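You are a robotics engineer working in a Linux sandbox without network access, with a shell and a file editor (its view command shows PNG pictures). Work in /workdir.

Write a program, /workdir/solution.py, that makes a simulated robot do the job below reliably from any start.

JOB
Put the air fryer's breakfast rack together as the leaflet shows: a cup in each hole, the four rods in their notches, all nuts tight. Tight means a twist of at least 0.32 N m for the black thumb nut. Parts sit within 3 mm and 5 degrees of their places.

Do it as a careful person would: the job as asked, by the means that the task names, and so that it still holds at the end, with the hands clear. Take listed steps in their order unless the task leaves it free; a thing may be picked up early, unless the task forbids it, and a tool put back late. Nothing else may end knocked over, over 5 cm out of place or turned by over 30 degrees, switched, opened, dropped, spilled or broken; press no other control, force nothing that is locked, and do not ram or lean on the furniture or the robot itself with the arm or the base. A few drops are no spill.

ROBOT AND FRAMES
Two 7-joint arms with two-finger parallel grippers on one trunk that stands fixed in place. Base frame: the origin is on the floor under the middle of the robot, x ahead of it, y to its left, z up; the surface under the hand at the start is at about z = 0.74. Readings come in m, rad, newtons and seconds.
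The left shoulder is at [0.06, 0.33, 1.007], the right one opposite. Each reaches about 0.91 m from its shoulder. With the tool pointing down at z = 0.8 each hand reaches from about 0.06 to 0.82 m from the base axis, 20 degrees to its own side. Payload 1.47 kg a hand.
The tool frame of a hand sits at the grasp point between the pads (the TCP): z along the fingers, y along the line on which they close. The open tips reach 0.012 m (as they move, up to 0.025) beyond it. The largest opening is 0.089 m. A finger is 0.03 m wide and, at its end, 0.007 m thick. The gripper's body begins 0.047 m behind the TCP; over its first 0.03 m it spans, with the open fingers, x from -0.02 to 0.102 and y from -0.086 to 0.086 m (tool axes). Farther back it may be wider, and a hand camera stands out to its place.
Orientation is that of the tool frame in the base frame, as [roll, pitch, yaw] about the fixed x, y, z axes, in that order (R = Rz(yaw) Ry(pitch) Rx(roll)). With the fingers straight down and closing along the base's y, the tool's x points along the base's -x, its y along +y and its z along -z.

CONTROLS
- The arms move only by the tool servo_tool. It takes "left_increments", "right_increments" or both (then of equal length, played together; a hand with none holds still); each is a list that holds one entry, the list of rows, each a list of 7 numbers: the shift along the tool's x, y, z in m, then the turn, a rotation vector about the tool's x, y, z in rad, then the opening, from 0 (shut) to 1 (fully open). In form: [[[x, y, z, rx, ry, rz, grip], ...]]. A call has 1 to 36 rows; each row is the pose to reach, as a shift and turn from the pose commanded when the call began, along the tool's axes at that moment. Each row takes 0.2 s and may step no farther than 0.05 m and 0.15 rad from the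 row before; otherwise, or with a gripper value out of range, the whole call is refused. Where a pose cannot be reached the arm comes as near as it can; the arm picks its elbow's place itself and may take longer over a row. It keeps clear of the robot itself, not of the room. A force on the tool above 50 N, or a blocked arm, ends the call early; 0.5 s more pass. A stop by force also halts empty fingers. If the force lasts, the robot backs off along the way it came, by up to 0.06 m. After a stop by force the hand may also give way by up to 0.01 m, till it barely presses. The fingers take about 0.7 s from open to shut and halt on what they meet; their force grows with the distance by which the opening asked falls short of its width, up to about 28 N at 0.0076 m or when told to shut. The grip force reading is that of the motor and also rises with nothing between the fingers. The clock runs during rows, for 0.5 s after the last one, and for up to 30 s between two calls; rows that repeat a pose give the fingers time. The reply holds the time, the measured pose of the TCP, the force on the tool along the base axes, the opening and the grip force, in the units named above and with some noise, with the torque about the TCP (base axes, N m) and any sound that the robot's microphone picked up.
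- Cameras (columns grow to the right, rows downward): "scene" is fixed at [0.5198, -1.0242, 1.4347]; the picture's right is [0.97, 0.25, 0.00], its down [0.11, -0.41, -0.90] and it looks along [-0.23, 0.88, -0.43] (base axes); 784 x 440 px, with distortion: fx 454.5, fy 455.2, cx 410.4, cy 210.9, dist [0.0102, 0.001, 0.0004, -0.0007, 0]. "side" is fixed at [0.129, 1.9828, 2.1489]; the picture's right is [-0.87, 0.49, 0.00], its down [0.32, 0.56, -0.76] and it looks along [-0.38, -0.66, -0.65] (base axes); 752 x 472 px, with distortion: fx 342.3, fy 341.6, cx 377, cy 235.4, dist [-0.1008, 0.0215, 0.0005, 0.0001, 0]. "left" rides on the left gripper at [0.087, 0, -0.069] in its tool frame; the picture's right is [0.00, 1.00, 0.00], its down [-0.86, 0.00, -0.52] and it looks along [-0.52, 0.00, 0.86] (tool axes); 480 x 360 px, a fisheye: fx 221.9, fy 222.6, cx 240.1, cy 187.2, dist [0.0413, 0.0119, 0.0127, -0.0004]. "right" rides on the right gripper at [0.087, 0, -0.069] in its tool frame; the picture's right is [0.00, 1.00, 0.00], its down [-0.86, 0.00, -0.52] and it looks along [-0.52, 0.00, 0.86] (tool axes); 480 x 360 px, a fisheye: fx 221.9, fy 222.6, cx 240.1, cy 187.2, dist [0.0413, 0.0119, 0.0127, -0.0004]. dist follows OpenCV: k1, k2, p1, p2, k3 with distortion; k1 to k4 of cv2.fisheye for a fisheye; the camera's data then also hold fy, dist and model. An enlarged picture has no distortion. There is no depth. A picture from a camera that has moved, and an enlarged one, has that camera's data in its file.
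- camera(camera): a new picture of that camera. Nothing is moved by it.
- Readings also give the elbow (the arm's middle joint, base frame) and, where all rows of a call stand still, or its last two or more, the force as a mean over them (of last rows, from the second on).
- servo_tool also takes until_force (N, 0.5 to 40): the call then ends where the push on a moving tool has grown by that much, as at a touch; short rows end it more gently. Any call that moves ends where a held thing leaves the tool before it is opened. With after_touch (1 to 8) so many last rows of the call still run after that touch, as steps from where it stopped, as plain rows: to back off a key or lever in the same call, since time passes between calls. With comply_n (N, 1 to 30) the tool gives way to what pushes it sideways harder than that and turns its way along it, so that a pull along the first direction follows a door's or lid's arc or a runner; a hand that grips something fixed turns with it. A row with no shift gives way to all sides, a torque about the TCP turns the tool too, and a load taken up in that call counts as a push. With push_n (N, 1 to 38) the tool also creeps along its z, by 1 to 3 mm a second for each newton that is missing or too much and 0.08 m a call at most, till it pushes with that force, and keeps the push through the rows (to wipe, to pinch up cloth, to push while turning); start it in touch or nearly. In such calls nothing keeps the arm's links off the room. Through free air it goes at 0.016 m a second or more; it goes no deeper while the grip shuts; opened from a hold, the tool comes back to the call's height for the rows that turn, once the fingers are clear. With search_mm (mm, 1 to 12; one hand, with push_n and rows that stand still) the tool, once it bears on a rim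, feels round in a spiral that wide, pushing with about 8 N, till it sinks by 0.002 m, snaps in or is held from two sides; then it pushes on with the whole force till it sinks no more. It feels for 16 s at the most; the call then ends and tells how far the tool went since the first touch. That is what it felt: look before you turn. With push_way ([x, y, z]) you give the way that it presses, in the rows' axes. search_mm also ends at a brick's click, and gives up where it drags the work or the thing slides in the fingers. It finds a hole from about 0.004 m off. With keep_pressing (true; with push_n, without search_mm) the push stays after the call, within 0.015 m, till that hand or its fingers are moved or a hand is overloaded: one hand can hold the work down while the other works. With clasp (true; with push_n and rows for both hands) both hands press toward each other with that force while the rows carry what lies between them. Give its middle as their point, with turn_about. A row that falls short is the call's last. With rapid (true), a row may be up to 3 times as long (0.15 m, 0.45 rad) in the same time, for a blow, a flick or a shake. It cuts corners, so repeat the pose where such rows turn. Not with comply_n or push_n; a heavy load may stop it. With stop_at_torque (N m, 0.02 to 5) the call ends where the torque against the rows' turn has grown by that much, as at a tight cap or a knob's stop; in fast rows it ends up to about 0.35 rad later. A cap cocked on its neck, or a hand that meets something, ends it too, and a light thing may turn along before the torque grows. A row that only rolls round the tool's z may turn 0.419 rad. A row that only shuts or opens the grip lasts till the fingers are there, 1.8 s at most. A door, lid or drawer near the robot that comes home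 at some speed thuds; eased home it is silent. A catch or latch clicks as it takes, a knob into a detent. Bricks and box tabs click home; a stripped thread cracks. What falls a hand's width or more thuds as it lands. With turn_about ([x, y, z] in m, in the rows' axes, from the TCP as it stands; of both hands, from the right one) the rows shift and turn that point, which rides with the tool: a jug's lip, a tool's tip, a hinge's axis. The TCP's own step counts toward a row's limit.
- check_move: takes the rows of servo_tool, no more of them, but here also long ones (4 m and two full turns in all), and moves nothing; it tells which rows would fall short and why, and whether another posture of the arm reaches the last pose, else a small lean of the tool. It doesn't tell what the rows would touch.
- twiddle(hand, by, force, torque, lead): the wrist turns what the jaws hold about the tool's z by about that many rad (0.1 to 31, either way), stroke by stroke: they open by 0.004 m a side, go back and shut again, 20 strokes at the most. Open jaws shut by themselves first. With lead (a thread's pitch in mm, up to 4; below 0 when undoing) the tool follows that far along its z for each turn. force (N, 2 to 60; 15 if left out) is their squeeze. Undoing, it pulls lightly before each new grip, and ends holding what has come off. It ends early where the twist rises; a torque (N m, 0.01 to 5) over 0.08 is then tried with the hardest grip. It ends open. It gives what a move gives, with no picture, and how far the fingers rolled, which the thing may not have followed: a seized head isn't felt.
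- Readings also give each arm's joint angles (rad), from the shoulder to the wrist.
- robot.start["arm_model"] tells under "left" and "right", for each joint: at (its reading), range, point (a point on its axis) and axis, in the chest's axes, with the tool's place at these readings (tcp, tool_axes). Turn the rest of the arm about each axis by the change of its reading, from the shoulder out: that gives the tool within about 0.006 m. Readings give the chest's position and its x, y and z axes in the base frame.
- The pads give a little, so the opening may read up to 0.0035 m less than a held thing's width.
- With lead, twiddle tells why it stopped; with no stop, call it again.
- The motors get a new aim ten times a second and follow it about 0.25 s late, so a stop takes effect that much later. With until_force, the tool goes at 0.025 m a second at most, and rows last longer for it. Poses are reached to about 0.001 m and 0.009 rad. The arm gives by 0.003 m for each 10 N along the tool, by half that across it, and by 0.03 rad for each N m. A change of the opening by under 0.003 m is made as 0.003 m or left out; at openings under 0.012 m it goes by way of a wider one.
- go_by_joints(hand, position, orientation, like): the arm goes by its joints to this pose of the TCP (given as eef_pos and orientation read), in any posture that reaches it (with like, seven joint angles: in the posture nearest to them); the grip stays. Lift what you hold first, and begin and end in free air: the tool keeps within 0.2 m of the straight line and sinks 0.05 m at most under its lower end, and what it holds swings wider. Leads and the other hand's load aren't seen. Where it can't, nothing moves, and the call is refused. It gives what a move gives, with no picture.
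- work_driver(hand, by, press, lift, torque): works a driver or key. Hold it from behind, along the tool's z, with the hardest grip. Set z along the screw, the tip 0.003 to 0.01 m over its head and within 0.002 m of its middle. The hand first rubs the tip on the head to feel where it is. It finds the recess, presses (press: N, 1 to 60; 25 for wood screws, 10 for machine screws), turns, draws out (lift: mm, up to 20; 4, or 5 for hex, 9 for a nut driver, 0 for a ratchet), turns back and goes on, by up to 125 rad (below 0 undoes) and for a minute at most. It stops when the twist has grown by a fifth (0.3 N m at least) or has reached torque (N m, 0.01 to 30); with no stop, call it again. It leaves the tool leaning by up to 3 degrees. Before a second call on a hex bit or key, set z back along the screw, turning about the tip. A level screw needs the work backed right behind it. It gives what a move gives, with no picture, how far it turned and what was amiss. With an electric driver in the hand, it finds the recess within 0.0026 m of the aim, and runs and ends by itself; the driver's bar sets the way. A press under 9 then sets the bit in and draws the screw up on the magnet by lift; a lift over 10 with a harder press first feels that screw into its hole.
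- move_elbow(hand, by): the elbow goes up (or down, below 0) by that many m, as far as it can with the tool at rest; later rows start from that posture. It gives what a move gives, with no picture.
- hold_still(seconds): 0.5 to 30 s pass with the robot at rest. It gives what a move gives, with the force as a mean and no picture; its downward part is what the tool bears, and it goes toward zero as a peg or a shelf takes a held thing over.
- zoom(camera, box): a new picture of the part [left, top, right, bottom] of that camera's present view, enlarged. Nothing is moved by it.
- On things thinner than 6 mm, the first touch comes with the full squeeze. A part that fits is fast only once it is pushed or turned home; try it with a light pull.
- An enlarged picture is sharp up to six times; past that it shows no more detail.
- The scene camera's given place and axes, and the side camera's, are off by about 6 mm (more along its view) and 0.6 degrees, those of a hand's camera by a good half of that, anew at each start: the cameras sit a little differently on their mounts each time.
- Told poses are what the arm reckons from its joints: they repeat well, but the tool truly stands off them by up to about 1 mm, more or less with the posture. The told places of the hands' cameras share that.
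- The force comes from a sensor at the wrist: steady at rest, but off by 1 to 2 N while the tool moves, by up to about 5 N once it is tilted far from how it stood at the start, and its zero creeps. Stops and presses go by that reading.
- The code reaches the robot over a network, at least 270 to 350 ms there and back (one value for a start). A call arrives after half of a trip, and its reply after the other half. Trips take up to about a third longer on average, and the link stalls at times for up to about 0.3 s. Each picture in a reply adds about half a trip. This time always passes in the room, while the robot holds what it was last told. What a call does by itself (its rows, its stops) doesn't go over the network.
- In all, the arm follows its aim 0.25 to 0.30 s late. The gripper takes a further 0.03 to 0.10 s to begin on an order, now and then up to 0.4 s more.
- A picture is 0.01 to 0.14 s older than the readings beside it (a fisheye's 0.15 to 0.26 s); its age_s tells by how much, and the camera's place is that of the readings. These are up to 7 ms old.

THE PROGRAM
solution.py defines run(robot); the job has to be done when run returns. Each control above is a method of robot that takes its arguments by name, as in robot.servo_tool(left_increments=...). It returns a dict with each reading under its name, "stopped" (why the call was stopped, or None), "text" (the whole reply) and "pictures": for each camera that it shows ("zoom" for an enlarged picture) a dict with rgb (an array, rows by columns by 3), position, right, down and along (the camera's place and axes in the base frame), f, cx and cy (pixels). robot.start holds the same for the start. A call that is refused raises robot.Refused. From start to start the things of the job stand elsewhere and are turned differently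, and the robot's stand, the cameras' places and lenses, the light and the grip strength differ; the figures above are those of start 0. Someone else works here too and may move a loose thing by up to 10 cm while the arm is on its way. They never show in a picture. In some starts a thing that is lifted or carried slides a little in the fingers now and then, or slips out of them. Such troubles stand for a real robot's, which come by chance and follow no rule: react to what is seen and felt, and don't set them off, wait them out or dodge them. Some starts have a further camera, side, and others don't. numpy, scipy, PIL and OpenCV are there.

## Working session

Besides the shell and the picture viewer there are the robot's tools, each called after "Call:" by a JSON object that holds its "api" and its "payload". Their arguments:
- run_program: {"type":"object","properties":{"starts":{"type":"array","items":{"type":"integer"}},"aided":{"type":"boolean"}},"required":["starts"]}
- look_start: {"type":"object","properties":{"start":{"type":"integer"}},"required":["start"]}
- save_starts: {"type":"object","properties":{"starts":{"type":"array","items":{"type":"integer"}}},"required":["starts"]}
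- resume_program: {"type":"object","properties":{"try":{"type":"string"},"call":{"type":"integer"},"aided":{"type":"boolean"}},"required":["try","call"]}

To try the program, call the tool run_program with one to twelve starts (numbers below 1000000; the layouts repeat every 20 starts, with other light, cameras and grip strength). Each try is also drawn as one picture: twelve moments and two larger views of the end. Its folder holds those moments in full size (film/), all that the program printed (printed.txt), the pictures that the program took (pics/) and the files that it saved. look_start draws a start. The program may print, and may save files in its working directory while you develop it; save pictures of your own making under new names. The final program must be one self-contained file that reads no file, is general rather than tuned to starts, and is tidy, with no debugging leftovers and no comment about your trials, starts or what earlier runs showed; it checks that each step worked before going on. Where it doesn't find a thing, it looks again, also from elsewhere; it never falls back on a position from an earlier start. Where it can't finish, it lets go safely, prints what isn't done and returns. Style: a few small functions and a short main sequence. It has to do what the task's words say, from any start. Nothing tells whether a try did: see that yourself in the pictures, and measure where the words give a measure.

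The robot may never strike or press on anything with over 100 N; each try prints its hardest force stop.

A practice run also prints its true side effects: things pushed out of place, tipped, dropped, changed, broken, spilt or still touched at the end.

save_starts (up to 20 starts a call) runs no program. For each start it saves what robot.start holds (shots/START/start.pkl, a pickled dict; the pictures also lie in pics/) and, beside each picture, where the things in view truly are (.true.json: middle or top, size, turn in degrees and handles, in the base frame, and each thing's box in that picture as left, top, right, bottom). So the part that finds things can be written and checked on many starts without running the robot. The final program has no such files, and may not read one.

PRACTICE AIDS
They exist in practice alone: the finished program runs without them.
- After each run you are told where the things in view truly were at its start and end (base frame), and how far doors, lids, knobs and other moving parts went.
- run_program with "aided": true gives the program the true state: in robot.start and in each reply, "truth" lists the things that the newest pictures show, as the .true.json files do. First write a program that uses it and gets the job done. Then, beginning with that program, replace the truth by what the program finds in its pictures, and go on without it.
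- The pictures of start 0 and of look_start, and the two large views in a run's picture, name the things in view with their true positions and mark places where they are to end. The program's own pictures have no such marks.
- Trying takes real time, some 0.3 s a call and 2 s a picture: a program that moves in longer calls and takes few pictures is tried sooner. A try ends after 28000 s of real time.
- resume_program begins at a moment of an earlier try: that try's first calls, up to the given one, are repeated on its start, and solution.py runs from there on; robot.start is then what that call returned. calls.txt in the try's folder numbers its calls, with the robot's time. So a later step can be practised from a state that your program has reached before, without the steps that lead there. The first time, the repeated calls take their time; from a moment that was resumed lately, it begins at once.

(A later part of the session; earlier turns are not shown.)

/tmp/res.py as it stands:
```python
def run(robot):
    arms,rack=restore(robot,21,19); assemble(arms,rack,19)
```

```bash
cd /workdir && cat src/7_steps.py; cat dev/build.sh dev/hooks.py dev/res.sh dev/lib.py
```

```text
# ---------------------------------------------------------------- picking and placing

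def easiest(arm, places):
    return min(places, key=lambda place: abs(arm.turn(place)))


def facing(arm, kind, place, others):
    """The part's pose, turned within its symmetry to suit the wrist and to keep the fingers off others."""
    if not kind.round:
        return easiest(arm, [place, place @ pose(yaw=np.pi)])

    def cost(option):
        near = [abs(apply(inv(option), other[:3, 3])[:2]) for other in others if apart(other, place) > 0.01]
        room = [np.linalg.norm(np.maximum(spot - (0.015, kind.room / 2 + 0.013), 0)) - kind.width / 2 for spot in near]
        return abs(arm.turn(option)) * 0.002 - min(room + [0.008])

    return min((pose(*place[:3, 3], arm.bearing(place) + turn) for turn in np.arange(-1.6, 1.7, 0.2)), key=cost)


def nominal_grip(kind):
    return pose(z=kind.depth - tip_reach(kind.width))


def holds(arm, kind):
    return kind is CUP or (abs(arm.gap - kind.width + 0.001) < 0.004 and arm.gap > 0.0005)


def straddle(arm, kind, place):
    """Brings the open fingers down on both sides of a part."""
    hand = place @ inv(nominal_grip(kind))
    arm.opening = kind.room
    arm.go(hand @ pose(z=0.06), step=0.03)
    arm.arrive(hand @ pose(z=kind.depth + 0.008 + 0.02 * (kind is PLATE)), 0.001)
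    if arm.go(hand, until_force=5, step=0.005):
        raise Trouble(f"the fingers met something on the way to the {kind.name}")


def grasp(arm, kind, place):
    straddle(arm, kind, place)
    arm.jaws(kind.width - kind.pinch)
    note("gripped", arm.gap, arm.squeeze, arm.force, untwist(inv(place) @ arm.pose @ nominal_grip(kind)) * 1e3)
    if not holds(arm, kind):
        arm.jaws(kind.room)
        raise Trouble(f"the fingers missed the {kind.name}")


def pick(arm, rack, kind):
    """Takes a loose part of this kind."""
    for place in candidates(arm, rack, kind):
        place = inspect(arm, kind, place)
        if place is not None:
            grasp(arm, kind, place)
            arm.grip = inv(arm.pose) @ place
            arm.go(arm.aim @ pose(z=0.015), step=0.005)
            return
    raise Trouble(f"no loose {kind.name} is to be seen")


def measure_grip(arm, kind):
    """Measures how the held part sits in the hand."""
    views = views_of(arm, kind, arm.pose @ arm.grip, 0.006)
    shape = squashed(kind.shape, (arm.gap + 0.001) / 0.044) if kind is CUP else kind.shape
    place, share = fit(views, shape, arm.pose @ arm.grip, (0.005, 0.001, 0.004, 0.015, 0.08, kind.spin if kind.round else 0.015))
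    note("grip", untwist(inv(nominal_grip(kind)) @ inv(arm.pose) @ place) * 1e3, round(share, 2), arm.gap)
    if share < 0.5:
        raise Trouble(f"the {kind.name} isn't in the fingers as it was")
    arm.grip = inv(arm.pose) @ place
    if kind.round:
        arm.grip = arm.grip @ pose(yaw=-heading(arm.grip))


def measure_rack(arm, rack, held=(), posts=()):
    screens = rack.screens() + list(held)
    views = [arm.zoom(rack.corners(), 0.012, screens)] + [arm.zoom(rack.post(*post), 0.008, screens) for post in posts]
    place, share = fit(views, base_edges, rack.pose, (0.003, 0.003, 0.0006, 0, 0, 0.02))
    note("rack", untwist(inv(rack.pose) @ place) * 1e3, round(share, 2))
    if share < 0.5:
        raise Trouble("the rack isn't where it was")
    rack.pose = pose(*place[:2, 3], TABLE, heading(place))


def draw_near(arm, rack):
    """Slides the rack, by what the hand holds, to the near end of the lane between the trays."""
    left, right = (other.tray for other in rack.arms)
    lane = pose(*(left[:3, 3] + right[:3, 3]) / 2, heading(right))
    hold = inv(rack.pose) @ arm.aim @ pose(z=0.001)
    turned = min((lane, lane @ pose(yaw=np.pi)), key=lambda place: abs(wrap(heading(place) - heading(rack.pose))))
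    near = pose(*apply(right, (-0.06, TRAY[1] + 0.115, 0)), heading(turned))
    start = arm.pose
    stopped = arm.go(*(place @ hold for place in (pose(*lane[:3, 3], heading(rack.pose)), turned, near)), step=0.006, until_force=15)
    note("drawn", untwist(inv(start) @ arm.pose) * 1e3, arm.force, arm.torque, stopped)
    rack.pose = arm.pose @ inv(start) @ rack.pose
    rack.pose = pose(*rack.pose[:2, 3], TABLE, heading(rack.pose))


def approach(arm, rack, kind, seat):
    """A seat, turned within the part's symmetry so that the wrist and the fingers have room."""
    if kind is NUT:
        return seat @ pose(yaw=-arm.turn(rack.pose @ seat))
    if kind is CUP and seat[0, 3]:
        turn = arm.turn(rack.pose @ seat)
        return seat @ pose(yaw=np.clip(turn, -2.9, 2.9) - turn)
    return inv(rack.pose) @ easiest(arm, [rack.pose @ seat, rack.pose @ seat @ pose(yaw=np.pi)])


def insert(arm, rack, kind, seat):
    """Sets the held part on its seat, a pose in the rack's frame."""
    rise = kind.entry + kind.below - seat[2, 3]
    travel(arm, rack.pose @ seat @ pose(z=rise) @ pose(*kind.peek) @ inv(arm.grip), TABLE + POST_TOP + 0.028 + kind.below - arm.grip[2, 3])
    measure_grip(arm, kind)
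    posts = [post for post in POSTS if np.hypot(*(post - seat[:2, 3])) < 0.065 or kind is PLATE]
    held = [(arm.pose @ arm.grip, kind.blocks)]
    measure_rack(arm, rack, held, posts)
    target = rack.pose @ seat
    if kind is CUP:
        plate = rack.pose @ rack.parts[0][1]
        screens = rack.screens()[1:] + held
        seen, share = fit([arm.zoom(extent(PLATE, plate), 0.005, screens)], plate_edges, plate, (0.0015, 0.0015, 0.0005, 0, 0, 0.015))
        note("plate", untwist(inv(plate) @ seen) * 1e3, round(share, 2))
        target = seen @ inv(plate) @ target
    over = target @ pose(z=rise + 0.003) @ inv(arm.grip)
    arm.go(raised(over, arm.aim[2, 3]), step=0.02)
    arm.arrive(over)
    note("over", untwist(inv(over) @ arm.pose) * 1e3, arm.force)
    stopped = arm.go(pose(z=-rise - 0.003 - 0.003) @ arm.aim, until_force=5, step=0.004)
    short = untwist(inv(target) @ arm.pose @ arm.grip)
    note("down", short * 1e3, arm.force, arm.torque, stopped)
    if short[2] > 0.0025:
        raise Trouble(f"the {kind.name} didn't go home")


def let_go(arm, kind):
    arm.jaws(kind.width + 0.005)
    arm.grip = None
    arm.go(arm.aim @ pose(z=0.04), step=0.015)


def seated(arm, rack, kind, seat):
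    """Whether a part of this kind is seen on this seat."""
    place = rack.pose @ seat
    arm.go(raised(arm.aim, place[2, 3] + 0.06))
    arm.opening = MAX_GAP
    travel(arm, place @ pose(-0.02, 0, 0.1), place[2, 3] + 0.1)
    views = views_of(arm, kind, place, 0.008, rack.screens())
    seen, share = fit(views, kind.shape, place, (0.003, 0.003, 0.002, 0.01, 0.01, kind.spin))
    off = untwist(inv(place) @ seen)
    note(kind.name, "seated", off * 1e3, round(share, 2))
    return share > 0.5 and np.linalg.norm(off[:3]) < 0.005


# ---------------------------------------------------------------- nuts

def twirl(arm, by, torque):
    """Turns the nut between the fingers. Returns how far, and whether its twist rose to this torque."""
    reply = arm.read(arm.robot.twiddle(hand=arm.side, by=by, lead=1, torque=torque))
    arm.aim, arm.opening = arm.pose.copy(), arm.gap
    return reply["fingers rolled"], "torque asked" in (reply["stopped"] or "")


def run_down(arm):
    """Screws the nut in the fingers down its thread till it bears on the keeper."""
    start, turned = arm.aim, 0
    while turned < 45:
        rolled, firm = twirl(arm, 14, 0.15)
        turned += rolled
        note("run down", turned, firm, untwist(inv(start) @ arm.pose) * 1e3)
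        if firm:
            return
        arm.go(start @ pose(z=-0.001 * turned / (2 * np.pi)), rest=1)
    raise Trouble("the nut doesn't take its thread")


def add_part(arm, rack, kind, seat):
    seat = approach(arm, rack, kind, seat)
    if arm.grip is None:
        pick(arm, rack, kind)
    insert(arm, rack, kind, seat @ pose(z=0.004 * (kind is NUT)))
    if kind is PLATE:
        draw_near(arm, rack)
    if kind is NUT:
        run_down(arm)
    let_go(arm, kind)
    if not seated(arm, rack, kind, approach(arm, rack, kind, seat)):
        raise Trouble(f"the {kind.name} isn't on its seat")
    rack.parts.append((kind, seat))


def take_nut(arm, rack, post):
    """Grips the nut on a post, with the camera on the side away from the rack."""
    place = rack.pose @ pose(*post, NUT_TOP, np.arctan2(post[1], post[0]) + 0.7)
    turn = wrap(arm.turn(place) - 0.8)
    place = place @ pose(yaw=np.clip(turn, -2.0, 2.0) - turn)
    arm.opening = NUT.room
    travel(arm, place @ pose(z=0.085), place[2, 3] + 0.085)
    seen, share = fit(views_of(arm, NUT, place, 0.008), nut_edges, place, (0.008, 0.008, 0.0005, 0, 0, NUT.spin))
    note("nut", untwist(inv(place) @ seen) * 1e3, share)
    if share < 0.6:
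        raise Trouble("a nut is not to be seen on its post")
    grasp(arm, NUT, pose(*seen[:3, 3], heading(place)))


def tighten(arm):
    """Turns the gripped nut in small steps, stroke by stroke, till it bears a lasting twist."""
    start, best = arm.aim, 0.0
    for stroke in range(6):
        arm.jaws(NUT.room)
        arm.go(start, rest=2)
        zero, twists = arm.torque[2], []
        arm.jaws(0)
        while len(twists) < 36 and best < 0.4:
            arm.go(arm.aim @ pose(yaw=-0.045), rest=1)
            twists.append(arm.torque[2] - zero)
            best = max(best, sum(twists[-6:]) / 6)
        note("twists", np.array(twists), best, arm.force, arm.gap)
        if best >= (0.4 if stroke < 2 else 0.33):
            arm.go(arm.aim @ pose(yaw=0.012))
            return
    raise Trouble(f"a nut takes no more than {best:.2f} N m")


def tighten_pair(arms, rack, posts):
    """Tightens two opposite nuts; each hand holds the rack for the other."""
    posts = sorted(posts, key=lambda post: -apply(rack.pose, (*post, 0))[1])
    for arm in arms:
        travel(arm, pose(rack.pose[0, 3], rack.pose[1, 3] + 0.3 * arm.sign, TRAVEL, 0))
    for arm, post in zip(arms, posts):
        take_nut(arm, rack, post)
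    for arm in arms:
        tighten(arm)
    for arm in arms:
        let_go(arm, NUT)


STEPS = [(PLATE, pose(z=PLATE_TOP))]
STEPS += [(CUP, pose(x, y, CUP_TOP, np.pi * (x > 0) if x else np.pi / 2)) for x, y in CUP_HOLES]
STEPS += [(FRAME, pose(x, 0, FRAME_TOP, np.pi / 2)) for x in (POST_X, -POST_X)]
STEPS += [(ROD, pose(0, y, ROD_AXIS)) for y in NOTCHES]
STEPS += [(KEEPER, pose(x, 0, KEEPER_TOP, np.pi / 2)) for x in (POST_X, -POST_X)]
STEPS += [(NUT, pose(x, y, NUT_TOP)) for x, y in POSTS]


def assemble(arms, rack, first=0):
    left, right = arms["left"], arms["right"]
    for number, (kind, seat) in list(enumerate(STEPS))[first:]:
        checkpoint(number, arms, rack)
        arm = arms[kind.side]
        if number == 7:
            park(left)
            calibrate(right, rack)
        for attempt in range(4):
            try:
                add_part(arm, rack, kind, seat)
                break
            except Trouble as trouble:
                note("TROUBLE", trouble)
                print("step", number, "call", DBG["calls"], trouble)
                if attempt == 3:
                    raise
                arm.go(raised(arm.aim, TABLE + 0.25))
                arm.look()
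                if "rack" in str(trouble):
                    find_base(arm, rack, rack.pose[:2, 3])
    checkpoint(19, arms, rack)
    for posts in (POSTS[:2], POSTS[2:]):
        tighten_pair((left, right), rack, posts)
    for arm in (left, right):
        park(arm)


def run(robot):
    arms = {side: Arm(robot, side) for side in ("left", "right")}
    left, right, rack = arms["left"], arms["right"], Rack()
    rack.arms = left, right
    right.tray = find_tray(right)
    park(right)
    left.tray = find_tray(left)
    find_base(left, rack, (left.tray[:2, 3] + right.tray[:2, 3]) / 2)
    calibrate(left, rack)
    assemble(arms, rack)
#!/bin/bash
# dev build: sources + hooks (+ extra file)
cd /workdir; (for f in src/[1-9]_*.py; do cat $f; echo; done; [ -n "$1" ] && cat $1; cat dev/hooks.py) > solution.py; python3 -c "import ast;ast.parse(open('solution.py').read())"
import pickle,time,os
np.set_printoptions(precision=2,suppress=True,linewidth=200)
DBG={'calls':0,'clock':0,'n':0,'t0':time.time(),'step':''}
LOG=open('log.txt','w')
def note(*a): print('[%d %.0fs f%d]'%(DBG['calls'],DBG['clock'],DBG['n']),*[str(round(x,4) if isinstance(x,float) else x).replace('np.float64','') for x in a],flush=True,file=LOG)
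def checkpoint(k,arms,rack):
    note('=== step',k,'real %.0f'%(time.time()-DBG['t0'])); DBG['step']=k
    pickle.dump(dict(calls=DBG['calls'],arms={s:{a:b for a,b in arm.__dict__.items() if a!='robot'} for s,arm in arms.items()},rack={a:([(p[0].name,*p[1:]) for p in b] if a=='parts' else b) for a,b in rack.__dict__.items() if a!='arms'}),open(f'ck{k}.pkl','wb'))
class Proxy:
    def __init__(s,r): s._r=r; s.start=r.start; s.Refused=r.Refused
    def __getattr__(s,n):
        f=getattr(s._r,n)
        def g(**k):
            DBG['calls']+=1
            r=f(**k); DBG['clock']=r.get('clock',DBG['clock']); DBG['last']=r
            if r.get('stopped') and 'as much as was asked' not in r['stopped']: note('STOP',n,r['stopped'][:300])
            ex=[l for l in r['text'].split('\n') if n not in('zoom','camera') and not l.startswith(('left','right','chest','clock','head pan','stopped in row'))]
            if ex: note('TEXT',n,ex)
            return r
        return g
def restore(robot,run,k):
    import glob
    d=pickle.load(open(glob.glob(f'/workdir/runs/{run:03d}_*/ck{k}.pkl')[0],'rb')); DBG['calls']=d['calls']
    arms={}
    for s,a in d['arms'].items():
        arms[s]=Arm.__new__(Arm); arms[s].grip=None; arms[s].__dict__.update(a); arms[s].robot=robot
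    rack=Rack(); K={k.name:k for k in (PLATE,CUP,FRAME,ROD,KEEPER,NUT)}
    rack.__dict__.update({a:([(K[p[0]],*p[1:]) for p in b] if a=='parts' else b) for a,b in d['rack'].items()})
    rack.arms=tuple(arms.values())
    return arms,rack
_fit=fit
def fit(views,shape,guess,slack,tries=4):
    p,q=_fit(views,shape,guess,slack,tries); DBG['n']+=1
    os.makedirs('fits',exist_ok=True)
    if 'model' not in views[0].picture:
        ims=[]
        for v in views:
            im=np.ascontiguousarray((255*(v.picture['rgb']/255.)**.6).astype('uint8'))
            pts,at,n,sh=v.edges(shape,p)
            if len(at):
                off,s=v.match(at,n,sh,3); near=.8+.00015*v.scale(p,pts)
                for a,o,w in zip(at,off,s): cv2.circle(im,(int(a[0]*8),int(a[1]*8)),7,(0,255,0) if w>0 and abs(o)<near else (255,60,255),-1,cv2.LINE_AA,3)
            cv2.putText(im,'f%d %s %.2f'%(DBG['n'],getattr(shape,'__name__','')[:-6],q),(3,14),0,.5,(255,255,0),1); ims.append(im)
        for k,im in enumerate(ims): cv2.imwrite('fits/%03d_%d.jpg'%(DBG['n'],k),im[...,::-1])
    for v in views:
        if not hasattr(v,'key'):
            DBG['v']=DBG.get('v',0)+1; v.key=DBG['v']
            pickle.dump({**v.picture,'rgb':cv2.imencode('.webp',v.picture['rgb'],[cv2.IMWRITE_WEBP_QUALITY,97])[1]},open('fits/v%d.pkl'%v.key,'wb'))
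    pickle.dump(dict(views=[(v.key,v.camera,v.screens) for v in views],shape=getattr(shape,'__name__',''),guess=guess,slack=slack,pose=p,share=q,step=DBG['step']),open('fits/%03d.pkl'%DBG['n'],'wb'))
    return p,q
_run=run
def run(robot):
    try: _run(Proxy(robot))
    except Trouble as e: note('TROUBLE',e); print('TROUBLE',DBG['step'],e)
    print('real %.0f'%(time.time()-DBG['t0']))
#!/bin/bash
# res.sh RUN STEP [extra]: build for a resume; prints the call number
cd /workdir; (echo "def run(robot):"; echo "    arms,rack=restore(robot,$1,$2); assemble(arms,rack,$2)"; [ -n "$3" ] && cat $3) > /tmp/res.py; dev/build.sh /tmp/res.py
python3 -c "
import pickle,glob
f=glob.glob('/workdir/runs/%03d_*/ck$2.pkl'%$1)[0]; print(f.split('/')[3],pickle.load(open(f,'rb'))['calls'])"
import pickle,glob,sys,time,json
for f in sorted(glob.glob('/workdir/src/[1-3]_*.py')): exec(open(f).read())
np.set_printoptions(precision=2,suppress=True,linewidth=170)
def overlay(view,items,gamma=.6):
    im=np.ascontiguousarray((255*(view.picture['rgb']/255.)**gamma).astype('uint8'))
    for shape,place in items:
        pts,at,n,sh=view.edges(shape,place)
        if not len(at): continue
        off,s=view.match(at,n,sh,3)
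        for q,o,w in zip(at,off,s): cv2.circle(im,(int(q[0]*8),int(q[1]*8)),7,(0,255,0) if w>0 and abs(o)<1.3 else (255,60,255),-1,cv2.LINE_AA,3)
    return im
def sheet(ims,name,cols=4):
    w=max(i.shape[1] for i in ims); h=max(i.shape[0] for i in ims)
    W=np.zeros((h*((len(ims)+cols-1)//cols),w*cols,3),'uint8')
    for k,i in enumerate(ims): W[k//cols*h:k//cols*h+i.shape[0],k%cols*w:k%cols*w+i.shape[1]]=i
    cv2.imwrite(name,W[...,::-1])
def truth(s):
    th={}
    for f in glob.glob(f'/workdir/shots/{s}/pics/*.true.json'):
        for t in json.load(open(f))['things']: th[(t['name'],tuple(t['centre']))]=t
    return list(th.values())
def loadfit(run,n):
    d=glob.glob(f'/workdir/runs/{run:03d}_*/fits')[0] if isinstance(run,int) else run+'/fits'
    f=pickle.load(open(f'{d}/{n:03d}.pkl','rb')); vs=[]
    for key,cam,scr in f['views']:
        p=pickle.load(open(f'{d}/v{key}.pkl','rb')); p['rgb']=cv2.imdecode(p['rgb'],1); vs.append(View(p,cam,scr))
    f['views']=vs; return f
def fitdims(maker,params,pslack,groups,windows=(.003,.002,.0015,.001,.0007,.0005,.0004,.0003,.0003)):
    """groups: list of [views,pose,slack]; maker(*params)->shape"""
    params=np.array(params,float); p0=params.copy(); pslack=np.array(pslack,float); n=len(params); pri=[g[1].copy() for g in groups]
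    for w in windows:
        A=[];b=[];W=[];S=[]
        for gi,(views,place,slack) in enumerate(groups):
            for v in views:
                eye=apply(inv(place),v.camera[:3,3]); E=maker(*params)(eye)
                at=v.project(place,E[:,:3]); t=v.project(place,E[:,:3]+1e-5*E[:,3:6])-at; nm=t[:,::-1]*(-1,1)/(np.linalg.norm(t,axis=1,keepdims=True)+1e-12)
                ok=((at>3)&(at<v.size-4)).all(1)&~v.hidden(apply(place,E[:,:3]))
                J=np.zeros((len(E),n+6*len(groups)))
                for k in range(n):
                    E2=maker(*(params+1e-6*np.eye(n)[k]))(eye)
                    if len(E2)==len(E): J[:,k]=((v.project(place,E2[:,:3])-at)*nm).sum(1)/1e-6*pslack[k]
                for k in range(6): J[:,n+6*gi+k]=((v.project(place@twist(1e-5*np.eye(6)[k]),E[:,:3])-at)*nm).sum(1)/1e-5*max(slack[k],1e-7)
                reach=np.clip(w*v.scale(place,E[ok,:3]),2.5,25); off,s=v.match(at[ok],nm[ok],E[ok,6],reach)
                A.append(J[ok]);b.append(off);W.append(s);S.append(np.full(len(s),max(.6,reach/4)))
        A=np.vstack(A);b,W,S=map(np.concatenate,(b,W,S)); x=np.zeros(A.shape[1])
        st=np.concatenate([(params-p0)/pslack]+[untwist(inv(p)@g[1])/np.maximum(g[2],1e-7) for p,g in zip(pri,groups)])
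        for _ in range(6):
            ww=.15*W/S**2/(1+((b-A@x)/S)**2); x=np.linalg.solve(A.T*ww@A+np.eye(len(x)),A.T*ww@b-st)
        params+=x[:n]*pslack
        for gi,g in enumerate(groups): g[1]=g[1]@twist(x[n+6*gi:n+6*gi+6]*np.array(g[2]))
    print('share',np.mean((W>0)&(abs(b-A@x)<1.3)))
    return params
def kept(run,s,name):
    d=pickle.load(open(f'/workdir/runs/{run:03d}_start{s}/{name}.pkl','rb'))
    d['views']=[View({**p,'rgb':cv2.imdecode(p['rgb'],1)},c,sc) for p,c,sc in d['views']]; return d
S12=[0,1,2,3,4,5,6,7,10,12,17,19]
def ortho(v,c,half,z,cell=.0012):
    g=np.arange(-int(half/cell),int(half/cell)+1)*cell; x,y=np.meshgrid(c[0]+g,c[1]-g)
    return cv2.remap(v.picture['rgb'],v.project(np.eye(4),np.dstack([x,y,np.full_like(x,z)])).astype(np.float32),None,cv2.INTER_LINEAR)
```

```bash
cd /workdir && ls runs | tail -12; sed -n 1,200p runs/026_start5/log.txt | cut -c1-220
```

```text
020_start7
021_start6
022_start6
023_start6
024_start6
025_start6
026_start0
026_start1
026_start2
026_start3
026_start4
026_start5
[3 4s f3] tray [ 0.42 -0.15  0.75] -0.03 [(0.67, 0.98), (0.43, 0.57), (0.42, 0.73)]
[8 15s f6] tray [0.42 0.41 0.74] -0.4201 [(0.71, 0.95), (0.45, 0.55), (0.4, 0.43)]
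[23 43s f21] calibrated left [-0.74 -2.28 -1.35  1.72  2.45 -4.66] rms 0.1185 [(0.7548076923076923), (0.8221153846153846), (0.8125), (0.7692307692307693)]
[23 43s f21] === step 0 real 32
[26 52s f29] cup plate candidates [([0.5, 0.415], 0.61, 0.91), ([0.5, 0.361], 0.37, 0.51), ([0.42, 0.374], 0.32, 0.29), ([0.339, 0.407], 0.33, 0.25), ([0.286, 0.402], 0.29, 0.26)]
[30 58s f30] cup plate seen at [500.43 414.39 757.15] 89.9 0.96
[34 67s f30] jaws 0.003 0.0122 24.1
[35 69s f30] jaws 0.003 0.0122 23.9
[35 69s f30] gripped 0.0122 23.9 [ 0.1  0.  -0.2] [-0.15 -0.09  0.4  -0.6   2.    4.54]
[41 77s f31] grip [ 0.86  0.46 -5.29  0.22 -1.15  0.97] 0.87 0.0122
[46 77s f32] rack [ 0.1   0.34 -0.24 -0.    0.   -0.51] 0.9
[50 89s f32] over [-0.3   0.04 -0.34 -1.37 -1.15 -2.94] [-0.1  0.2 -2. ]
[51 94s f32] down [ 0.1   0.28  0.86 -3.38 -1.14 -2.94] [-0.2  0.2 -2.1] [-0.03 -0.02 -0.01] True
[52 102s f32] drawn [ 12.57 -51.7    0.31   3.86  -1.44 961.  ] [ 1.9  0.8 -2.2] [ 0.02  0.02 -0.03] False
[53 104s f32] jaws 0.017 0.0163 0.1
[60 111s f33] cup plate seated [ 0.26 -0.6   0.48  0.3  -1.7  -5.79] 0.95
[60 111s f33] === step 1 real 77
[64 118s f39] egg cup candidates [([0.388, 0.503], 0.84, 0.94), ([0.375, 0.415], 0.81, 0.86), ([0.3, 0.415], 0.78, 0.88), ([0.301, 0.492], 0.78, 0.87), ([0.375, 0.339], 0.78, 0.82)]
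[67 123s f40] egg cup seen at [388.42 501.12 773.43] 27.7 0.95
[71 130s f40] jaws 0.034 0.0365 5.8
[72 132s f40] jaws 0.034 0.0365 6.1
[72 132s f40] gripped 0.0365 6.1 [-1.2  1.1  2.4] [ 0.09  0.1   1.   -1.6   4.    5.54]
[77 139s f41] grip [-1.34  0.71 -1.72 -0.86  3.28 -5.54] 0.87 0.0365
[78 139s f42] rack [-1.19 -0.52 -0.19  0.    0.   -6.33] 0.83
[79 139s f43] plate [-0.93 -0.92  0.28  0.    0.   -0.4 ] 0.95
[81 145s f43] over [-0.29 -0.1   0.03  2.74  0.28 -1.38] [-0.1  0.2 -0.6]
[82 147s f43] down [ 0.09  0.55 -1.37  2.74  1.28 -1.37] [-0.2  0.3  0.1] [-0.04 -0.05  0.  ] True
[83 149s f43] jaws 0.047 0.0467 0.0
[89 155s f44] egg cup seated [ 1.94 -0.55 -0.32 -0.34  1.84  0.  ] 0.96
[89 155s f44] === step 2 real 101
[93 162s f49] egg cup candidates [([0.375, 0.415], 0.81, 0.88), ([0.375, 0.338], 0.78, 0.89), ([0.301, 0.491], 0.79, 0.87), ([0.3, 0.415], 0.78, 0.85), ([0.3, 0.339], 0.76, 0.76)]
[96 168s f50] egg cup seen at [375.36 414.34 773.51] 15.1 0.97
[100 175s f50] jaws 0.034 0.0358 4.6
[101 177s f50] jaws 0.034 0.0358 5.1
[101 177s f50] gripped 0.0358 5.1 [0.1 0.3 1.6] [ 0.34 -0.01  0.62  1.59  0.    0.65]
[106 184s f51] grip [-0.25  0.56  0.15  2.26 -3.69 -0.64] 0.84 0.0358
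[107 184s f52] rack [ 0.06  0.03 -0.11  0.   -0.    0.58] 0.79
[108 184s f53] plate [-0.87 -0.88  0.2  -0.    0.   -0.24] 0.94
[112 193s f53] over [ 0.08 -0.05  0.18  0.64  7.3   2.9 ] [ 0.   0.1 -0.3]
[113 196s f53] down [ 0.07  0.36 -0.42  0.65  7.31  2.88] [-0.3  0.2  0.3] [-0.03  0.   -0.01] True
[114 197s f53] jaws 0.047 0.0474 0.1
[120 204s f54] egg cup seated [ 0.26 -0.53 -0.16 -1.32  2.19  0.  ] 0.93
[120 204s f54] === step 3 real 127
[124 211s f58] egg cup candidates [([0.301, 0.491], 0.79, 0.86), ([0.3, 0.415], 0.79, 0.83), ([0.374, 0.338], 0.77, 0.84), ([0.3, 0.339], 0.76, 0.74)]
[127 215s f59] egg cup seen at [301.57 490.43 773.95] 33.9 0.94
[131 223s f59] jaws 0.034 0.0365 6.2
[132 224s f59] jaws 0.034 0.0365 5.6
[132 224s f59] gripped 0.0365 5.6 [-0.8  0.   3. ] [0.4  0.46 1.17 3.59 2.01 4.14]
[137 231s f60] grip [ -0.96  -0.37  -2.28 -16.9   -5.21  -4.15] 0.97 0.0365
[139 231s f61] rack [-0.09  0.27  0.11  0.    0.    0.58] 0.74
[140 231s f62] plate [-0.7  -0.66  0.47  0.   -0.   -1.06] 0.95
[144 240s f62] over [-0.44  0.39  0.07 -1.29  3.77 -3.82] [-0.1  0.3 -0.2]
[145 243s f62] down [-0.34 -0.33 -1.91 -1.32  5.83 -1.75] [0.  0.4 0. ] [-0.08 -0.02  0.01] True
[146 244s f62] jaws 0.047 0.0464 0.0
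[152 251s f63] egg cup seated [ 0.42 -0.71 -0.65  0.13  0.13  0.  ] 0.98
[152 251s f63] === step 4 real 151
[156 257s f66] egg cup candidates [([0.3, 0.415], 0.8, 0.83), ([0.374, 0.338], 0.77, 0.82), ([0.3, 0.338], 0.78, 0.79)]
[159 262s f67] egg cup seen at [301.56 414.23 774.09] 19.4 0.94
[163 269s f67] jaws 0.034 0.0365 3.8
[164 270s f67] jaws 0.034 0.0365 3.6
[164 270s f67] gripped 0.0365 3.6 [0.3 0.3 1.6] [ 0.06 -0.17  0.34 -0.41  2.    3.14]
[169 278s f68] grip [ -1.07  -0.29   0.42  -4.87 -81.84  -3.14] 0.78 0.0358
[171 278s f69] rack [ 0.03 -0.13 -0.02  0.    0.   -0.66] 0.84
[172 278s f70] plate [-0.48 -0.84  0.48 -0.   -0.   -0.22] 0.92
[174 284s f70] over [ 0.47 -0.07 -0.16 -0.39  3.17 -0.26] [ 0.   0.3 -0.3]
[175 287s f70] down [-0.29 -0.38  1.01 -0.41  3.17 -0.22] [-0.2  0.2 -0.2] [-0.04 -0.02 -0.02] True
[176 288s f70] jaws 0.047 0.0464 0.1
[182 295s f71] egg cup seated [-1.81 -0.97 -0.35 -0.84  3.19  0.  ] 0.91
[182 295s f71] === step 5 real 175
[186 301s f73] egg cup candidates [([0.375, 0.338], 0.77, 0.79), ([0.3, 0.338], 0.78, 0.75)]
[189 306s f74] egg cup seen at [375.46 338.07 773.4 ] 1.5 0.97
[192 312s f74] TROUBLE the fingers met something on the way to the egg cup
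[197 319s f76] egg cup candidates [([0.406, 0.381], 0.83, 0.79), ([0.3, 0.338], 0.77, 0.78)]
[200 324s f77] egg cup seen at [405.87 380.53 773.63] 8.4 0.94
[204 331s f77] jaws 0.034 0.0365 5.0
[205 333s f77] jaws 0.034 0.0365 5.2
[205 333s f77] gripped 0.0365 5.2 [0.4 0.4 1.9] [ 0.01  0.11  0.4   3.6   1.99 -3.18]
[210 341s f78] grip [-2.7   0.1  -1.   -4.5   4.92  3.17] 0.89 0.0365
[212 341s f79] rack [ 0.24 -0.18  0.31  0.   -0.   -0.37] 0.78
[213 341s f80] plate [-0.63 -0.67  0.62  0.    0.    1.01] 0.92
[217 351s f80] over [ 0.11  0.6   0.49 -4.1  -2.08  0.73] [ 0.2  0.3 -0.2]
[218 354s f80] down [-0.26 -0.08 -1.51 -4.1  -2.09  2.7 ] [0.3 0.3 0.2] [-0.03  0.03 -0.01] True
[219 355s f80] jaws 0.047 0.0467 0.1
[225 362s f81] egg cup seated [ 1.41  0.16 -0.01  0.13 -1.26 -0.  ] 0.98
[225 362s f81] === step 6 real 210
[229 371s f82] egg cup candidates [([0.3, 0.338], 0.78, 0.75)]
[232 376s f83] egg cup seen at [301.43 338.33 773.61] 2.0 0.98
[236 383s f83] jaws 0.034 0.0368 5.6
[237 384s f83] jaws 0.034 0.0368 5.5
[237 384s f83] gripped 0.0368 5.5 [-0.5  0.   3.7] [ 0.28 -0.09  1.12  3.59 -0.99  2.95]
[242 393s f84] grip [-2.92  0.02 -1.93 -4.75  7.62 -2.96] 0.86 0.0365
[244 393s f85] rack [-0.24 -0.26  0.11 -0.   -0.    1.15] 0.83
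[245 393s f86] plate [-0.59 -0.77  0.53 -0.    0.   -0.26] 0.91
[249 403s f86] over [ 0.1  -0.03  0.34  0.84  0.62 -1.14] [ 0.3  0.3 -0.2]
[250 405s f86] down [-0.22  0.09 -1.66  0.85  0.63 -1.13] [0.3 0.2 0.4] [-0.03  0.05 -0.01] True
[251 407s f86] jaws 0.047 0.0467 0.0
[257 414s f87] egg cup seated [ 2.08  0.6  -0.04 -0.05 -0.83 -0.  ] 0.98
[257 414s f87] === step 7 real 238
[272 441s f99] calibrated right [ 4.48  2.16  3.7  -0.64 -4.69 -0.63] rms 0.3968 [(0.660377358490566), (0.7748344370860927), (0.7737704918032787), (0.7740863787375415)]
[276 450s f100] side frame seen at [ 522.54 -110.51  805.72] 90.0 0.95
[280 459s f100] jaws -0.006 0.0029 25.1
[281 460s f100] jaws -0.006 0.0029 25.5
[281 460s f100] gripped 0.0029 25.5 [-0.1  0.1  0.3] [ 0.3   0.54  0.31  0.41  3.   -0.24]
[287 468s f101] grip [-0.58 -0.33 -5.17  0.44 -3.31 -1.26] 0.89 0.0029
[290 468s f102] rack [-0.51  0.18 -0.16 -0.   -0.    0.39] 0.91
[293 477s f102] over [ 0.28  0.09 -0.02  0.85 -2.31  0.04] [-0.3  0.1 -0.4]
[294 483s f102] down [ 0.4  -0.01 -0.03  0.85 -2.31  0.04] [ 0.1 -0.3 -0.1] [0.04 0.03 0.  ] True
[295 484s f102] jaws 0.008 0.008 0.0
[302 491s f103] side frame seated [ 0.67  0.39 -0.    1.06 -0.86  1.23] 0.75
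[302 491s f103] === step 8 real 281
[306 496s f104] side frame seen at [ 562.36 -110.32  805.94] 90.0 0.92
[310 505s f104] jaws -0.006 0.0029 25.8
[311 506s f104] jaws -0.006 0.0029 25.1
[311 506s f104] gripped 0.0029 25.1 [-0.1  0.3  0.4] [ 0.12  0.66  0.4  -0.41 -0.    2.42]
[317 514s f105] grip [-0.51 -0.11 -0.23  2.09 -3.3  -0.21] 0.88 0.0029
[320 514s f106] rack [ 0.08 -0.28 -0.24 -0.   -0.   -0.59] 0.82
[323 523s f106] over [ 0.12  0.32  0.31 -1.51 -1.3   1.69] [ 0.   0.4 -0.4]
[324 529s f106] down [ 0.92 -0.08  0.01 -1.5  -1.3   3.69] [-0.2  0.2  0.5] [-0.03 -0.03  0.  ] True
[325 530s f106] jaws 0.008 0.008 0.1
[332 537s f107] side frame seated [ 0.95  0.   -0.17  1.05 -0.54  1.43] 0.82
[332 537s f107] === step 9 real 308
[336 542s f108] sausage rod seen at [ 401.95 -155.19  757.8 ] 89.9 0.95
[340 551s f108] jaws 0.003 0.0122 20.7
[341 552s f108] jaws 0.003 0.0122 20.1
[341 552s f108] gripped 0.0122 20.1 [-0.2  0.2  0.6] [-0.21  0.03 -0.14  3.59  0.    2.09]
[347 560s f109] grip [ 0.07 -0.75 -0.09 -3.59  3.58 -0.18] 0.8 0.0122
[348 560s f110] rack [ 0.31  0.06  0.05 -0.    0.    0.31] 0.8
[351 567s f110] over [-0.12 -0.23  0.36  0.02 -1.41  3.22] [-0.1  0.1  0.2]
[352 569s f110] down [ 0.39  0.21 -0.64  2.   -0.42  3.22] [-0.2 -0.3  3.9] [-0.03  0.1   0.04] False
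[353 570s f110] jaws 0.017 0.0166 0.0
[360 578s f111] sausage rod seated [ 0.44  0.5   0.1  -0.    1.19  3.75] 0.83
[360 578s f111] === step 10 real 332
[364 584s f112] sausage rod seen at [ 363.84 -155.45  757.69] 89.9 0.91
[368 592s f112] jaws 0.003 0.0115 25.3
[369 593s f112] jaws 0.003 0.0115 25.8
[369 593s f112] gripped 0.0115 25.8 [0.  0.  0.5] [-0.05 -0.33  0.06  1.59  5.    2.1 ]
[375 601s f113] grip [-0.24 -0.51  0.7  -1.59 -3.37 -0.26] 0.83 0.0115
[376 601s f114] rack [ 0.14 -0.07  0.07 -0.    0.   -0.82] 0.69
[378 607s f114] over [ 0.15  0.21 -0.45 -2.   -3.36  3.94] [-0.1  0.3  0.1]
[379 609s f114] down [-0.06  0.31  0.25  0.    0.63  3.93] [-0.3  0.   1. ] [-0.02  0.    0.01] True
[380 611s f114] jaws 0.017 0.0166 0.0
[387 618s f115] sausage rod seated [-0.12  1.04 -0.36 -0.   -2.68  1.92] 0.87
[387 618s f115] === step 11 real 354
[391 624s f116] sausage rod seen at [ 325.84 -155.36  757.71] 90.0 0.88
[395 632s f116] jaws 0.003 0.0122 23.5
[396 633s f116] jaws 0.003 0.0122 23.6
[396 633s f116] gripped 0.0122 23.6 [-0.2  0.1  0.5] [-0.08 -0.74  0.25 -3.59  2.    0.24]
[402 640s f117] grip [ 0.07 -1.    0.97  3.59 -6.92  0.2 ] 0.77 0.0115
[403 640s f118] rack [-0.2   0.16 -0.12  0.    0.    0.56] 0.67
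[407 649s f118] over [ 0.58 -0.33  0.23 -1.99  5.09 -1.12] [0.1 0.2 0. ]
[408 651s f118] down [ 0.66  0.17  0.72 -0.01 -3.92 -3.15] [-0.5  0.2  0.8] [-0.03 -0.03  0.02] True
[409 653s f118] jaws 0.017 0.0166 0.0
[416 660s f119] sausage rod seated [ 0.86  0.95  0.14 -0.    1.53 -4.23] 0.87
[416 660s f119] === step 12 real 381
[420 666s f120] sausage rod seen at [ 288.26 -155.26  757.68] 90.0 0.82
[424 674s f120] jaws 0.003 0.0115 20.1
[425 676s f120] jaws 0.003 0.0115 19.9
[425 676s f120] gripped 0.0115 19.9 [0.1 0.1 0.4] [ 0.06 -0.41  0.18  1.6   5.   -4.11]
[431 684s f121] grip [-0.26 -0.58  0.1  -1.59 -3.96 -0.66] 0.86 0.0115
[432 684s f122] rack [ 0.12 -0.27  0.02  0.    0.    0.13] 0.73
[434 689s f122] over [-0.17  0.03 -0.34 -1.01 -0.96  2.85] [0.2 0.1 0. ]
[435 691s f122] down [ 0.11  0.81  0.16 -1.    1.04  2.85] [-0.1  0.2  0.7] [-0.03 -0.01  0.02] True
[436 693s f122] jaws 0.017 0.0166 0.1
[443 699s f123] sausage rod seated [ 0.3   0.87  0.22 -0.   -0.49  0.91] 0.89
[443 699s f123] === step 13 real 404
[447 705s f124] keeper bar seen at [ 442.44 -110.67  759.65] 90.0 0.96
[451 714s f124] jaws 0.007 0.016 21.2
[452 715s f124] jaws 0.007 0.016 21.7
[452 715s f124] gripped 0.016 21.7 [0.  0.  0.6] [ 0.14  0.23  0.75 -5.6   1.99  3.85]
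[458 723s f125] grip [-0.13 -0.31  0.15  5.47 -9.59 -2.79] 0.96 0.016
[461 723s f126] rack [-0.49  0.14 -0.29 -0.   -0.   -0.45] 0.91
[463 731s f126] over [ 0.05  0.14 -0.15 -1.13  2.4  -0.58] [0.1 0.  0.1]
[464 733s f126] down [ 0.36 -0.78  0.65 -1.13 -0.6  -0.58] [-0.2  0.4  0.6] [0.03 0.   0.01] True
[465 734s f126] jaws 0.021 0.0211 0.1
[472 741s f127] keeper bar seated [-0.05  0.2  -0.5  -0.24 -0.53  1.61] 0.84
[472 741s f127] === step 14 real 430
[476 747s f128] keeper bar seen at [ 480.37 -110.71  759.54] 90.0 0.94
[480 755s f128] jaws 0.007 0.016 21.2
[481 756s f128] jaws 0.007 0.016 21.8
[481 756s f128] gripped 0.016 21.8 [0.  0.  0.6] [0.06 0.2  0.06 1.59 3.   3.07]
[487 762s f129] grip [-0.46  0.29 -2.47 -1.    0.09 -1.32] 0.98 0.016
[490 762s f130] rack [ 0.42 -0.19 -0.06 -0.   -0.   -0.71] 0.83
[493 771s f130] over [ 0.09  0.05  0.13 -0.41  0.09 -0.44] [ 0.   0.2 -0.1]
[494 773s f130] down [ 0.09 -0.16 -0.37 -0.41  0.09 -1.44] [-1.  -0.7  3.9] [-0.15  0.04  0.  ] False
[495 775s f130] jaws 0.021 0.0211 0.1
[502 782s f131] keeper bar seated [ 0.07 -0.07 -0.56  0.27 -6.24 -1.23] 0.9
[502 782s f131] === step 15 real 455
[506 788s f139] thumb nut candidates [([0.481, -0.217], 0.78, 0.95), ([0.561, -0.217], 0.81, 0.71), ([0.48, -0.267], 0.66, 0.8), ([0.483, -0.333], 0.8, 0.66), ([0.523, -0.48], 0.4, 0.61)]
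[509 792s f140] thumb nut seen at [ 482.3  -217.88  760.06] 49.4 1.0
[513 799s f140] jaws 0.017 0.0259 22.5
[514 800s f140] jaws 0.017 0.0259 22.6
[514 800s f140] gripped 0.0259 22.6 [0.2 0.1 0.5] [ 0.15 -0.21  0.05  1.59  2.   -0.9 ]
[519 807s f141] grip [-0.4  -0.37  0.38 -8.45 14.93 14.69] 0.83 0.0259
[521 807s f142] rack [-0.5   1.78  0.09  0.   -0.   -7.76] 0.7
[523 813s f142] over [-0.05  0.28 -0.13 -2.02 -1.16 -3.05] [0.1 0.1 0.5]
[524 814s f142] down [-0.02  0.16 -0.23 -1.97  0.87 -3.09] [0.4 0.3 0.9] [-0.05  0.09  0.01] True
[525 868s f142] TEXT twiddle ['fingers rolled: 13.998', 'strokes: 6']
[525 868s f142] run down 13.998 False [   -0.2     -0.12    -2.2      5.96     5.44 -1436.18]
[527 920s f142] STOP twiddle the twist at the wrist rose to the torque asked for
[527 920s f142] TEXT twiddle ['fingers rolled: 11.153', 'strokes: 6', 'stopped: the twist at the wrist rose to the torque asked for']
```

```bash
cd /workdir && sed -n 1,40p runs/026_start0/log.txt | cut -c1-220; echo; sed -n 1,30p runs/026_start1/log.txt | cut -c1-220; echo; grep -n -A40 "step 7" runs/026_start3/log.txt | cut -c1-220
```

```text
[3 4s f3] tray [ 0.47 -0.16  0.75] -0.1739 [(0.71, 0.94), (0.46, 0.73), (0.45, 0.47)]
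[8 15s f6] tray [0.47 0.42 0.76] -0.0772 [(0.74, 0.99), (0.57, 0.66), (0.42, 0.69)]
[23 44s f21] calibrated left [-1.86  1.24 10.97  3.63  7.78  4.61] rms 0.1144 [(0.8653846153846154), (0.8197115384615384), (0.7860576923076923), (0.8221153846153846)]
[23 44s f21] === step 0 real 25
[26 54s f29] cup plate candidates [([0.551, 0.417], 0.6, 0.91), ([0.551, 0.362], 0.39, 0.51), ([0.472, 0.375], 0.31, 0.26), ([0.392, 0.37], 0.29, 0.26), ([0.424, 0.365], 0.32, 0.24)]
[30 62s f30] cup plate seen at [551.45 415.6  756.99] 90.0 0.93
[34 71s f30] jaws 0.003 0.012 23.1
[35 72s f30] jaws 0.003 0.012 23.4
[35 72s f30] gripped 0.012 23.4 [ 0.2 -0.6  0. ] [-0.25  0.1  -0.34 -1.59  2.    0.51]
[41 79s f31] grip [-0.04  0.98  1.21  0.68 -3.68  1.26] 0.92 0.012
[46 79s f32] rack [ 0.34 -0.11  0.12  0.    0.   -0.3 ] 0.88
[50 92s f32] over [ 0.35  0.29  0.37 -2.92 -0.68  3.31] [ 0.4 -0.3 -1.9]
[51 94s f32] down [ 1.1  -0.45 69.16 -2.91 -0.68  3.32] [ 0.2  0.  -1.7] [0.   0.02 0.  ] True
[51 94s f32] TROUBLE the cup plate didn't go home
[57 99s f33] grip [ -0.04   0.67   1.29 -11.16  -4.52  -1.18] 0.9 0.012
[62 99s f34] rack [-0.61  0.4   0.22  0.    0.    0.64] 0.89
[66 112s f34] over [-0.14 -0.1   0.16 -0.57 -1.5   1.22] [ 0.3 -0.1 -1.9]
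[67 114s f34] down [ 0.39  0.13 69.36  0.44 -1.51  1.21] [ 0.3 -0.1 -1.9] [0.   0.04 0.  ] True
[67 114s f34] TROUBLE the cup plate didn't go home
[73 119s f35] grip [  0.15   0.72   1.11 -11.66  -4.67  -1.15] 0.91 0.012
[78 119s f36] rack [-0.18  0.01  0.04  0.    0.   -0.33] 0.88
[80 128s f36] over [-0.14 -0.04 -0.23  1.92  2.37  2.53] [ 0.3 -0.4 -2. ]
[81 134s f36] down [ 0.84 -0.72  0.67 -1.06 -1.66  0.57] [-1.4 -0.5  0.6] [-0.08 -0.06 -0.14] True
[82 138s f36] drawn [-60.48 -52.89   1.08   2.86   0.57  47.  ] [-0.2  1.4  0.1] [-0.08 -0.07  0.02] False
[83 140s f36] jaws 0.017 0.0164 0.0
[90 147s f37] cup plate seated [ 0.68 -0.92  0.6  -0.58 -2.74  1.82] 0.96
[90 147s f37] === step 1 real 90
[94 155s f43] egg cup candidates [([0.434, 0.521], 0.82, 0.94), ([0.426, 0.34], 0.78, 0.92), ([0.426, 0.416], 0.81, 0.89), ([0.351, 0.416], 0.79, 0.87), ([0.352, 0.34], 0.75, 0.88)]
[97 160s f44] egg cup seen at [434.15 520.   773.88] 27.0 0.94
[101 168s f44] jaws 0.034 0.0364 5.2
[102 169s f44] jaws 0.034 0.0364 5.3
[102 169s f44] gripped 0.0364 5.3 [ 0.6 -0.2  1.8] [ 0.37 -0.48  0.44 -3.6   1.99  3.51]
[107 177s f45] grip [-2.11  0.82 -0.56  3.11 -2.91 -3.52] 0.92 0.0364
[108 177s f46] rack [-2.12  0.17 -0.    0.    0.    3.26] 0.81
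[109 177s f47] plate [-0.86 -0.82  0.51  0.   -0.   -1.3 ] 0.96
[111 183s f47] over [ 0.11  0.27 -0.14  1.51 -0.91 -1.4 ] [ 0.3 -0.2 -0.2]
[112 185s f47] down [ 0.63  0.02 -0.64  3.51 -0.92 -1.41] [1.  0.2 0.3] [-0.06  0.12  0.  ] True
[113 187s f47] jaws 0.047 0.0468 0.0
[119 194s f48] egg cup seated [ 1.58 -1.08 -0.3   0.74  2.59 -0.  ] 0.97
[119 194s f48] === step 2 real 112

[3 4s f3] tray [ 0.52 -0.2   0.75] 0.0185 [(0.66, 0.88), (0.44, 0.7), (0.42, 0.53)]
[8 15s f6] tray [0.55 0.36 0.74] -0.1678 [(0.69, 0.98), (0.41, 0.42), (0.4, 0.33)]
[23 42s f21] calibrated left [-4.54  0.42  2.38  2.19  3.08 -2.47] rms 0.1289 [(0.7932692307692307), (0.78125), (0.7860576923076923), (0.7596153846153846)]
[23 42s f21] === step 0 real 32
[26 52s f29] cup plate candidates [([0.615, 0.369], 0.61, 0.94), ([0.615, 0.315], 0.39, 0.51), ([0.451, 0.39], 0.34, 0.31), ([0.453, 0.359], 0.33, 0.3), ([0.488, 0.316], 0.31, 0.26)]
[30 60s f30] cup plate seen at [615.32 368.61 757.2 ] 90.0 0.92
[34 68s f30] jaws 0.003 0.0121 22.3
[35 70s f30] jaws 0.003 0.0121 21.2
[35 70s f30] gripped 0.0121 21.2 [-0.2 -0.4  0.3] [ 0.14  0.17  0.36 -1.59 -2.    0.36]
[41 78s f31] grip [ 1.93 -0.32 -0.11  2.4  -2.67  1.46] 0.89 0.0121
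[46 78s f32] rack [ 0.18 -0.07 -0.3  -0.    0.    0.11] 0.9
[49 89s f32] over [ 0.08 -0.02  0.04 -3.19  0.34 -1.45] [-0.5 -0.6 -1.8]
[50 91s f32] down [ 0.71  0.47 69.84  0.8  -2.67 -0.45] [-0.2 -0.4  0.7] [ 0.11 -0.02 -0.01] True
[50 91s f32] TROUBLE the cup plate didn't go home
[56 96s f33] grip [ 2.05 -0.56 -0.08  2.52 -2.19  0.42] 0.86 0.0121
[61 96s f34] rack [-0.05  0.09 -0.27  0.    0.   -0.76] 0.89
[63 106s f34] over [-0.31 -0.03  0.07  0.92  1.8   2.27] [-0.4 -0.3 -1.3]
[64 111s f34] down [ 0.3   0.52  0.47  3.11 -2.19  0.27] [-0.5 -0.3  0.8] [ 0.24 -0.07 -0.01] True
[66 122s f34] drawn [   4.38  -95.47    1.26   -2.3     1.72 1287.  ] [ 1.3 -0.4 -1.1] [ 0.1  -0.05 -0.03] False
[67 123s f34] jaws 0.017 0.0164 0.1
[74 130s f35] cup plate seated [-0.82  0.03  0.67  0.12 -4.15 -0.48] 0.95
[74 130s f35] === step 1 real 91
[78 137s f41] egg cup candidates [([0.49, 0.445], 0.82, 0.83), ([0.49, 0.369], 0.8, 0.83), ([0.489, 0.292], 0.74, 0.86), ([0.415, 0.445], 0.76, 0.79), ([0.415, 0.368], 0.76, 0.79)]
[81 142s f42] egg cup seen at [489.72 444.13 773.65] 15.0 0.96
[85 150s f42] jaws 0.034 0.0356 5.1
[86 151s f42] jaws 0.034 0.0356 5.2
[86 151s f42] gripped 0.0356 5.2 [-1.  -1.   2.9] [ 0.09 -0.14  0.97  0.6  -3.    1.59]
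[91 158s f43] grip [ 1.44  0.09 -0.17 -0.06  1.2  -1.59] 0.97 0.0356
[92 158s f44] rack [-0.5  -1.17  0.01  0.    0.    0.29] 0.82
[93 158s f45] plate [-0.77 -0.95  0.3   0.   -0.   -1.16] 0.95

96:[241 357s f84] === step 7 real 200
97-[256 382s f96] calibrated right [ 4.04  1.62  5.46  1.77 10.88 -1.33] rms 0.293 [(0.7071428571428572), (0.7250996015936255), (0.725), (0.6577181208053692)]
98-[260 391s f97] side frame seen at [520.75 -59.03 805.28] 92.0 0.4
99-[264 395s f98] side frame seen at [561.48 -59.67 804.36] 91.4 0.42
100-[268 400s f106] side frame candidates [([0.522, -0.059], 0.55, 0.62), ([0.562, -0.059], 0.51, 0.53), ([0.375, -0.084], 0.47, 0.41), ([0.256, -0.161], 0.44, 0.39), ([0.321, -0.084], 0.49, 0.33)]
101-[272 405s f107] side frame seen at [522.97 -60.49 803.51] 90.0 0.86
102-[276 413s f107] jaws -0.006 0.0027 25.0
103-[277 414s f107] jaws -0.006 0.0027 25.1
104-[277 414s f107] gripped 0.0027 25.1 [-0.3 -0.1  0.5] [-0.02  0.06 -0.27 -5.59  2.   -1.73]
105-[283 420s f108] grip [ -0.6    0.9    0.58  -3.45 -12.37  -1.78] 0.92 0.0027
106-[286 420s f109] rack [ 0.45  0.1   0.09  0.   -0.   -0.51] 0.64
107-[289 428s f109] over [ 0.18  0.33  0.73  0.13 -2.36 -0.03] [-0.3 -0.2  0. ]
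108-[290 430s f109] down [-0.4  -0.18 62.63  0.14 -3.36 -0.04] [-0.6 -0.3  0.4] [ 0.08 -0.01 -0.03] True
109-[290 430s f109] TROUBLE the side frame didn't go home
110-[296 435s f110] grip [-0.67  1.14 -2.42 -2.86  1.43 -1.94] 0.9 0.0027
111-[299 435s f111] rack [-0.95  0.01 -1.17  0.   -0.    5.38] 0.62
112-[301 441s f111] over [-0.07  0.03 -0.18 -1.26  1.44 -0.56] [-0.3 -0.2 -0.2]
113-[302 444s f111] down [ 0.31  0.33 61.73  0.73  3.44 -0.56] [ 0.  -0.3  0. ] [ 0.04 -0.02  0.  ] True
114-[302 444s f111] TROUBLE the side frame didn't go home
115-[308 449s f112] grip [-0.2   1.17 -6.7  -4.28  0.9  -3.38] 0.91 0.0027
116-[311 449s f113] rack [ 0.96  0.45  0.33  0.   -0.   -1.14] 0.6
117-[313 456s f113] over [-0.24 -0.26  0.05 -2.68  0.91  1.14] [-0.8 -0.4  0. ]
118-[314 458s f113] down [ 0.01 -0.08 62.75 -2.7   5.9  -0.85] [-0.5 -0.5  0.7] [ 0.   -0.05 -0.01] True
119-[314 458s f113] TROUBLE the side frame didn't go home
120-[320 463s f114] grip [-0.3   1.   -6.58 -4.01  3.41 -1.41] 0.9 0.0027
121-[323 463s f115] rack [ 0.1   0.16  0.45  0.   -0.    0.21] 0.6
122-[327 472s f115] over [-0.39 -0.32  0.66 -3.42 -1.59  0.9 ] [-0.4 -0.2  0.1]
123-[328 475s f115] down [-0.4  -0.24 63.16 -2.42  0.4   0.89] [-0.4 -0.1 -0.6] [ 0.04 -0.02  0.02] True
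124-[328 475s f115] TROUBLE the side frame didn't go home
125-[328 475s f115] TROUBLE the side frame didn't go home
```

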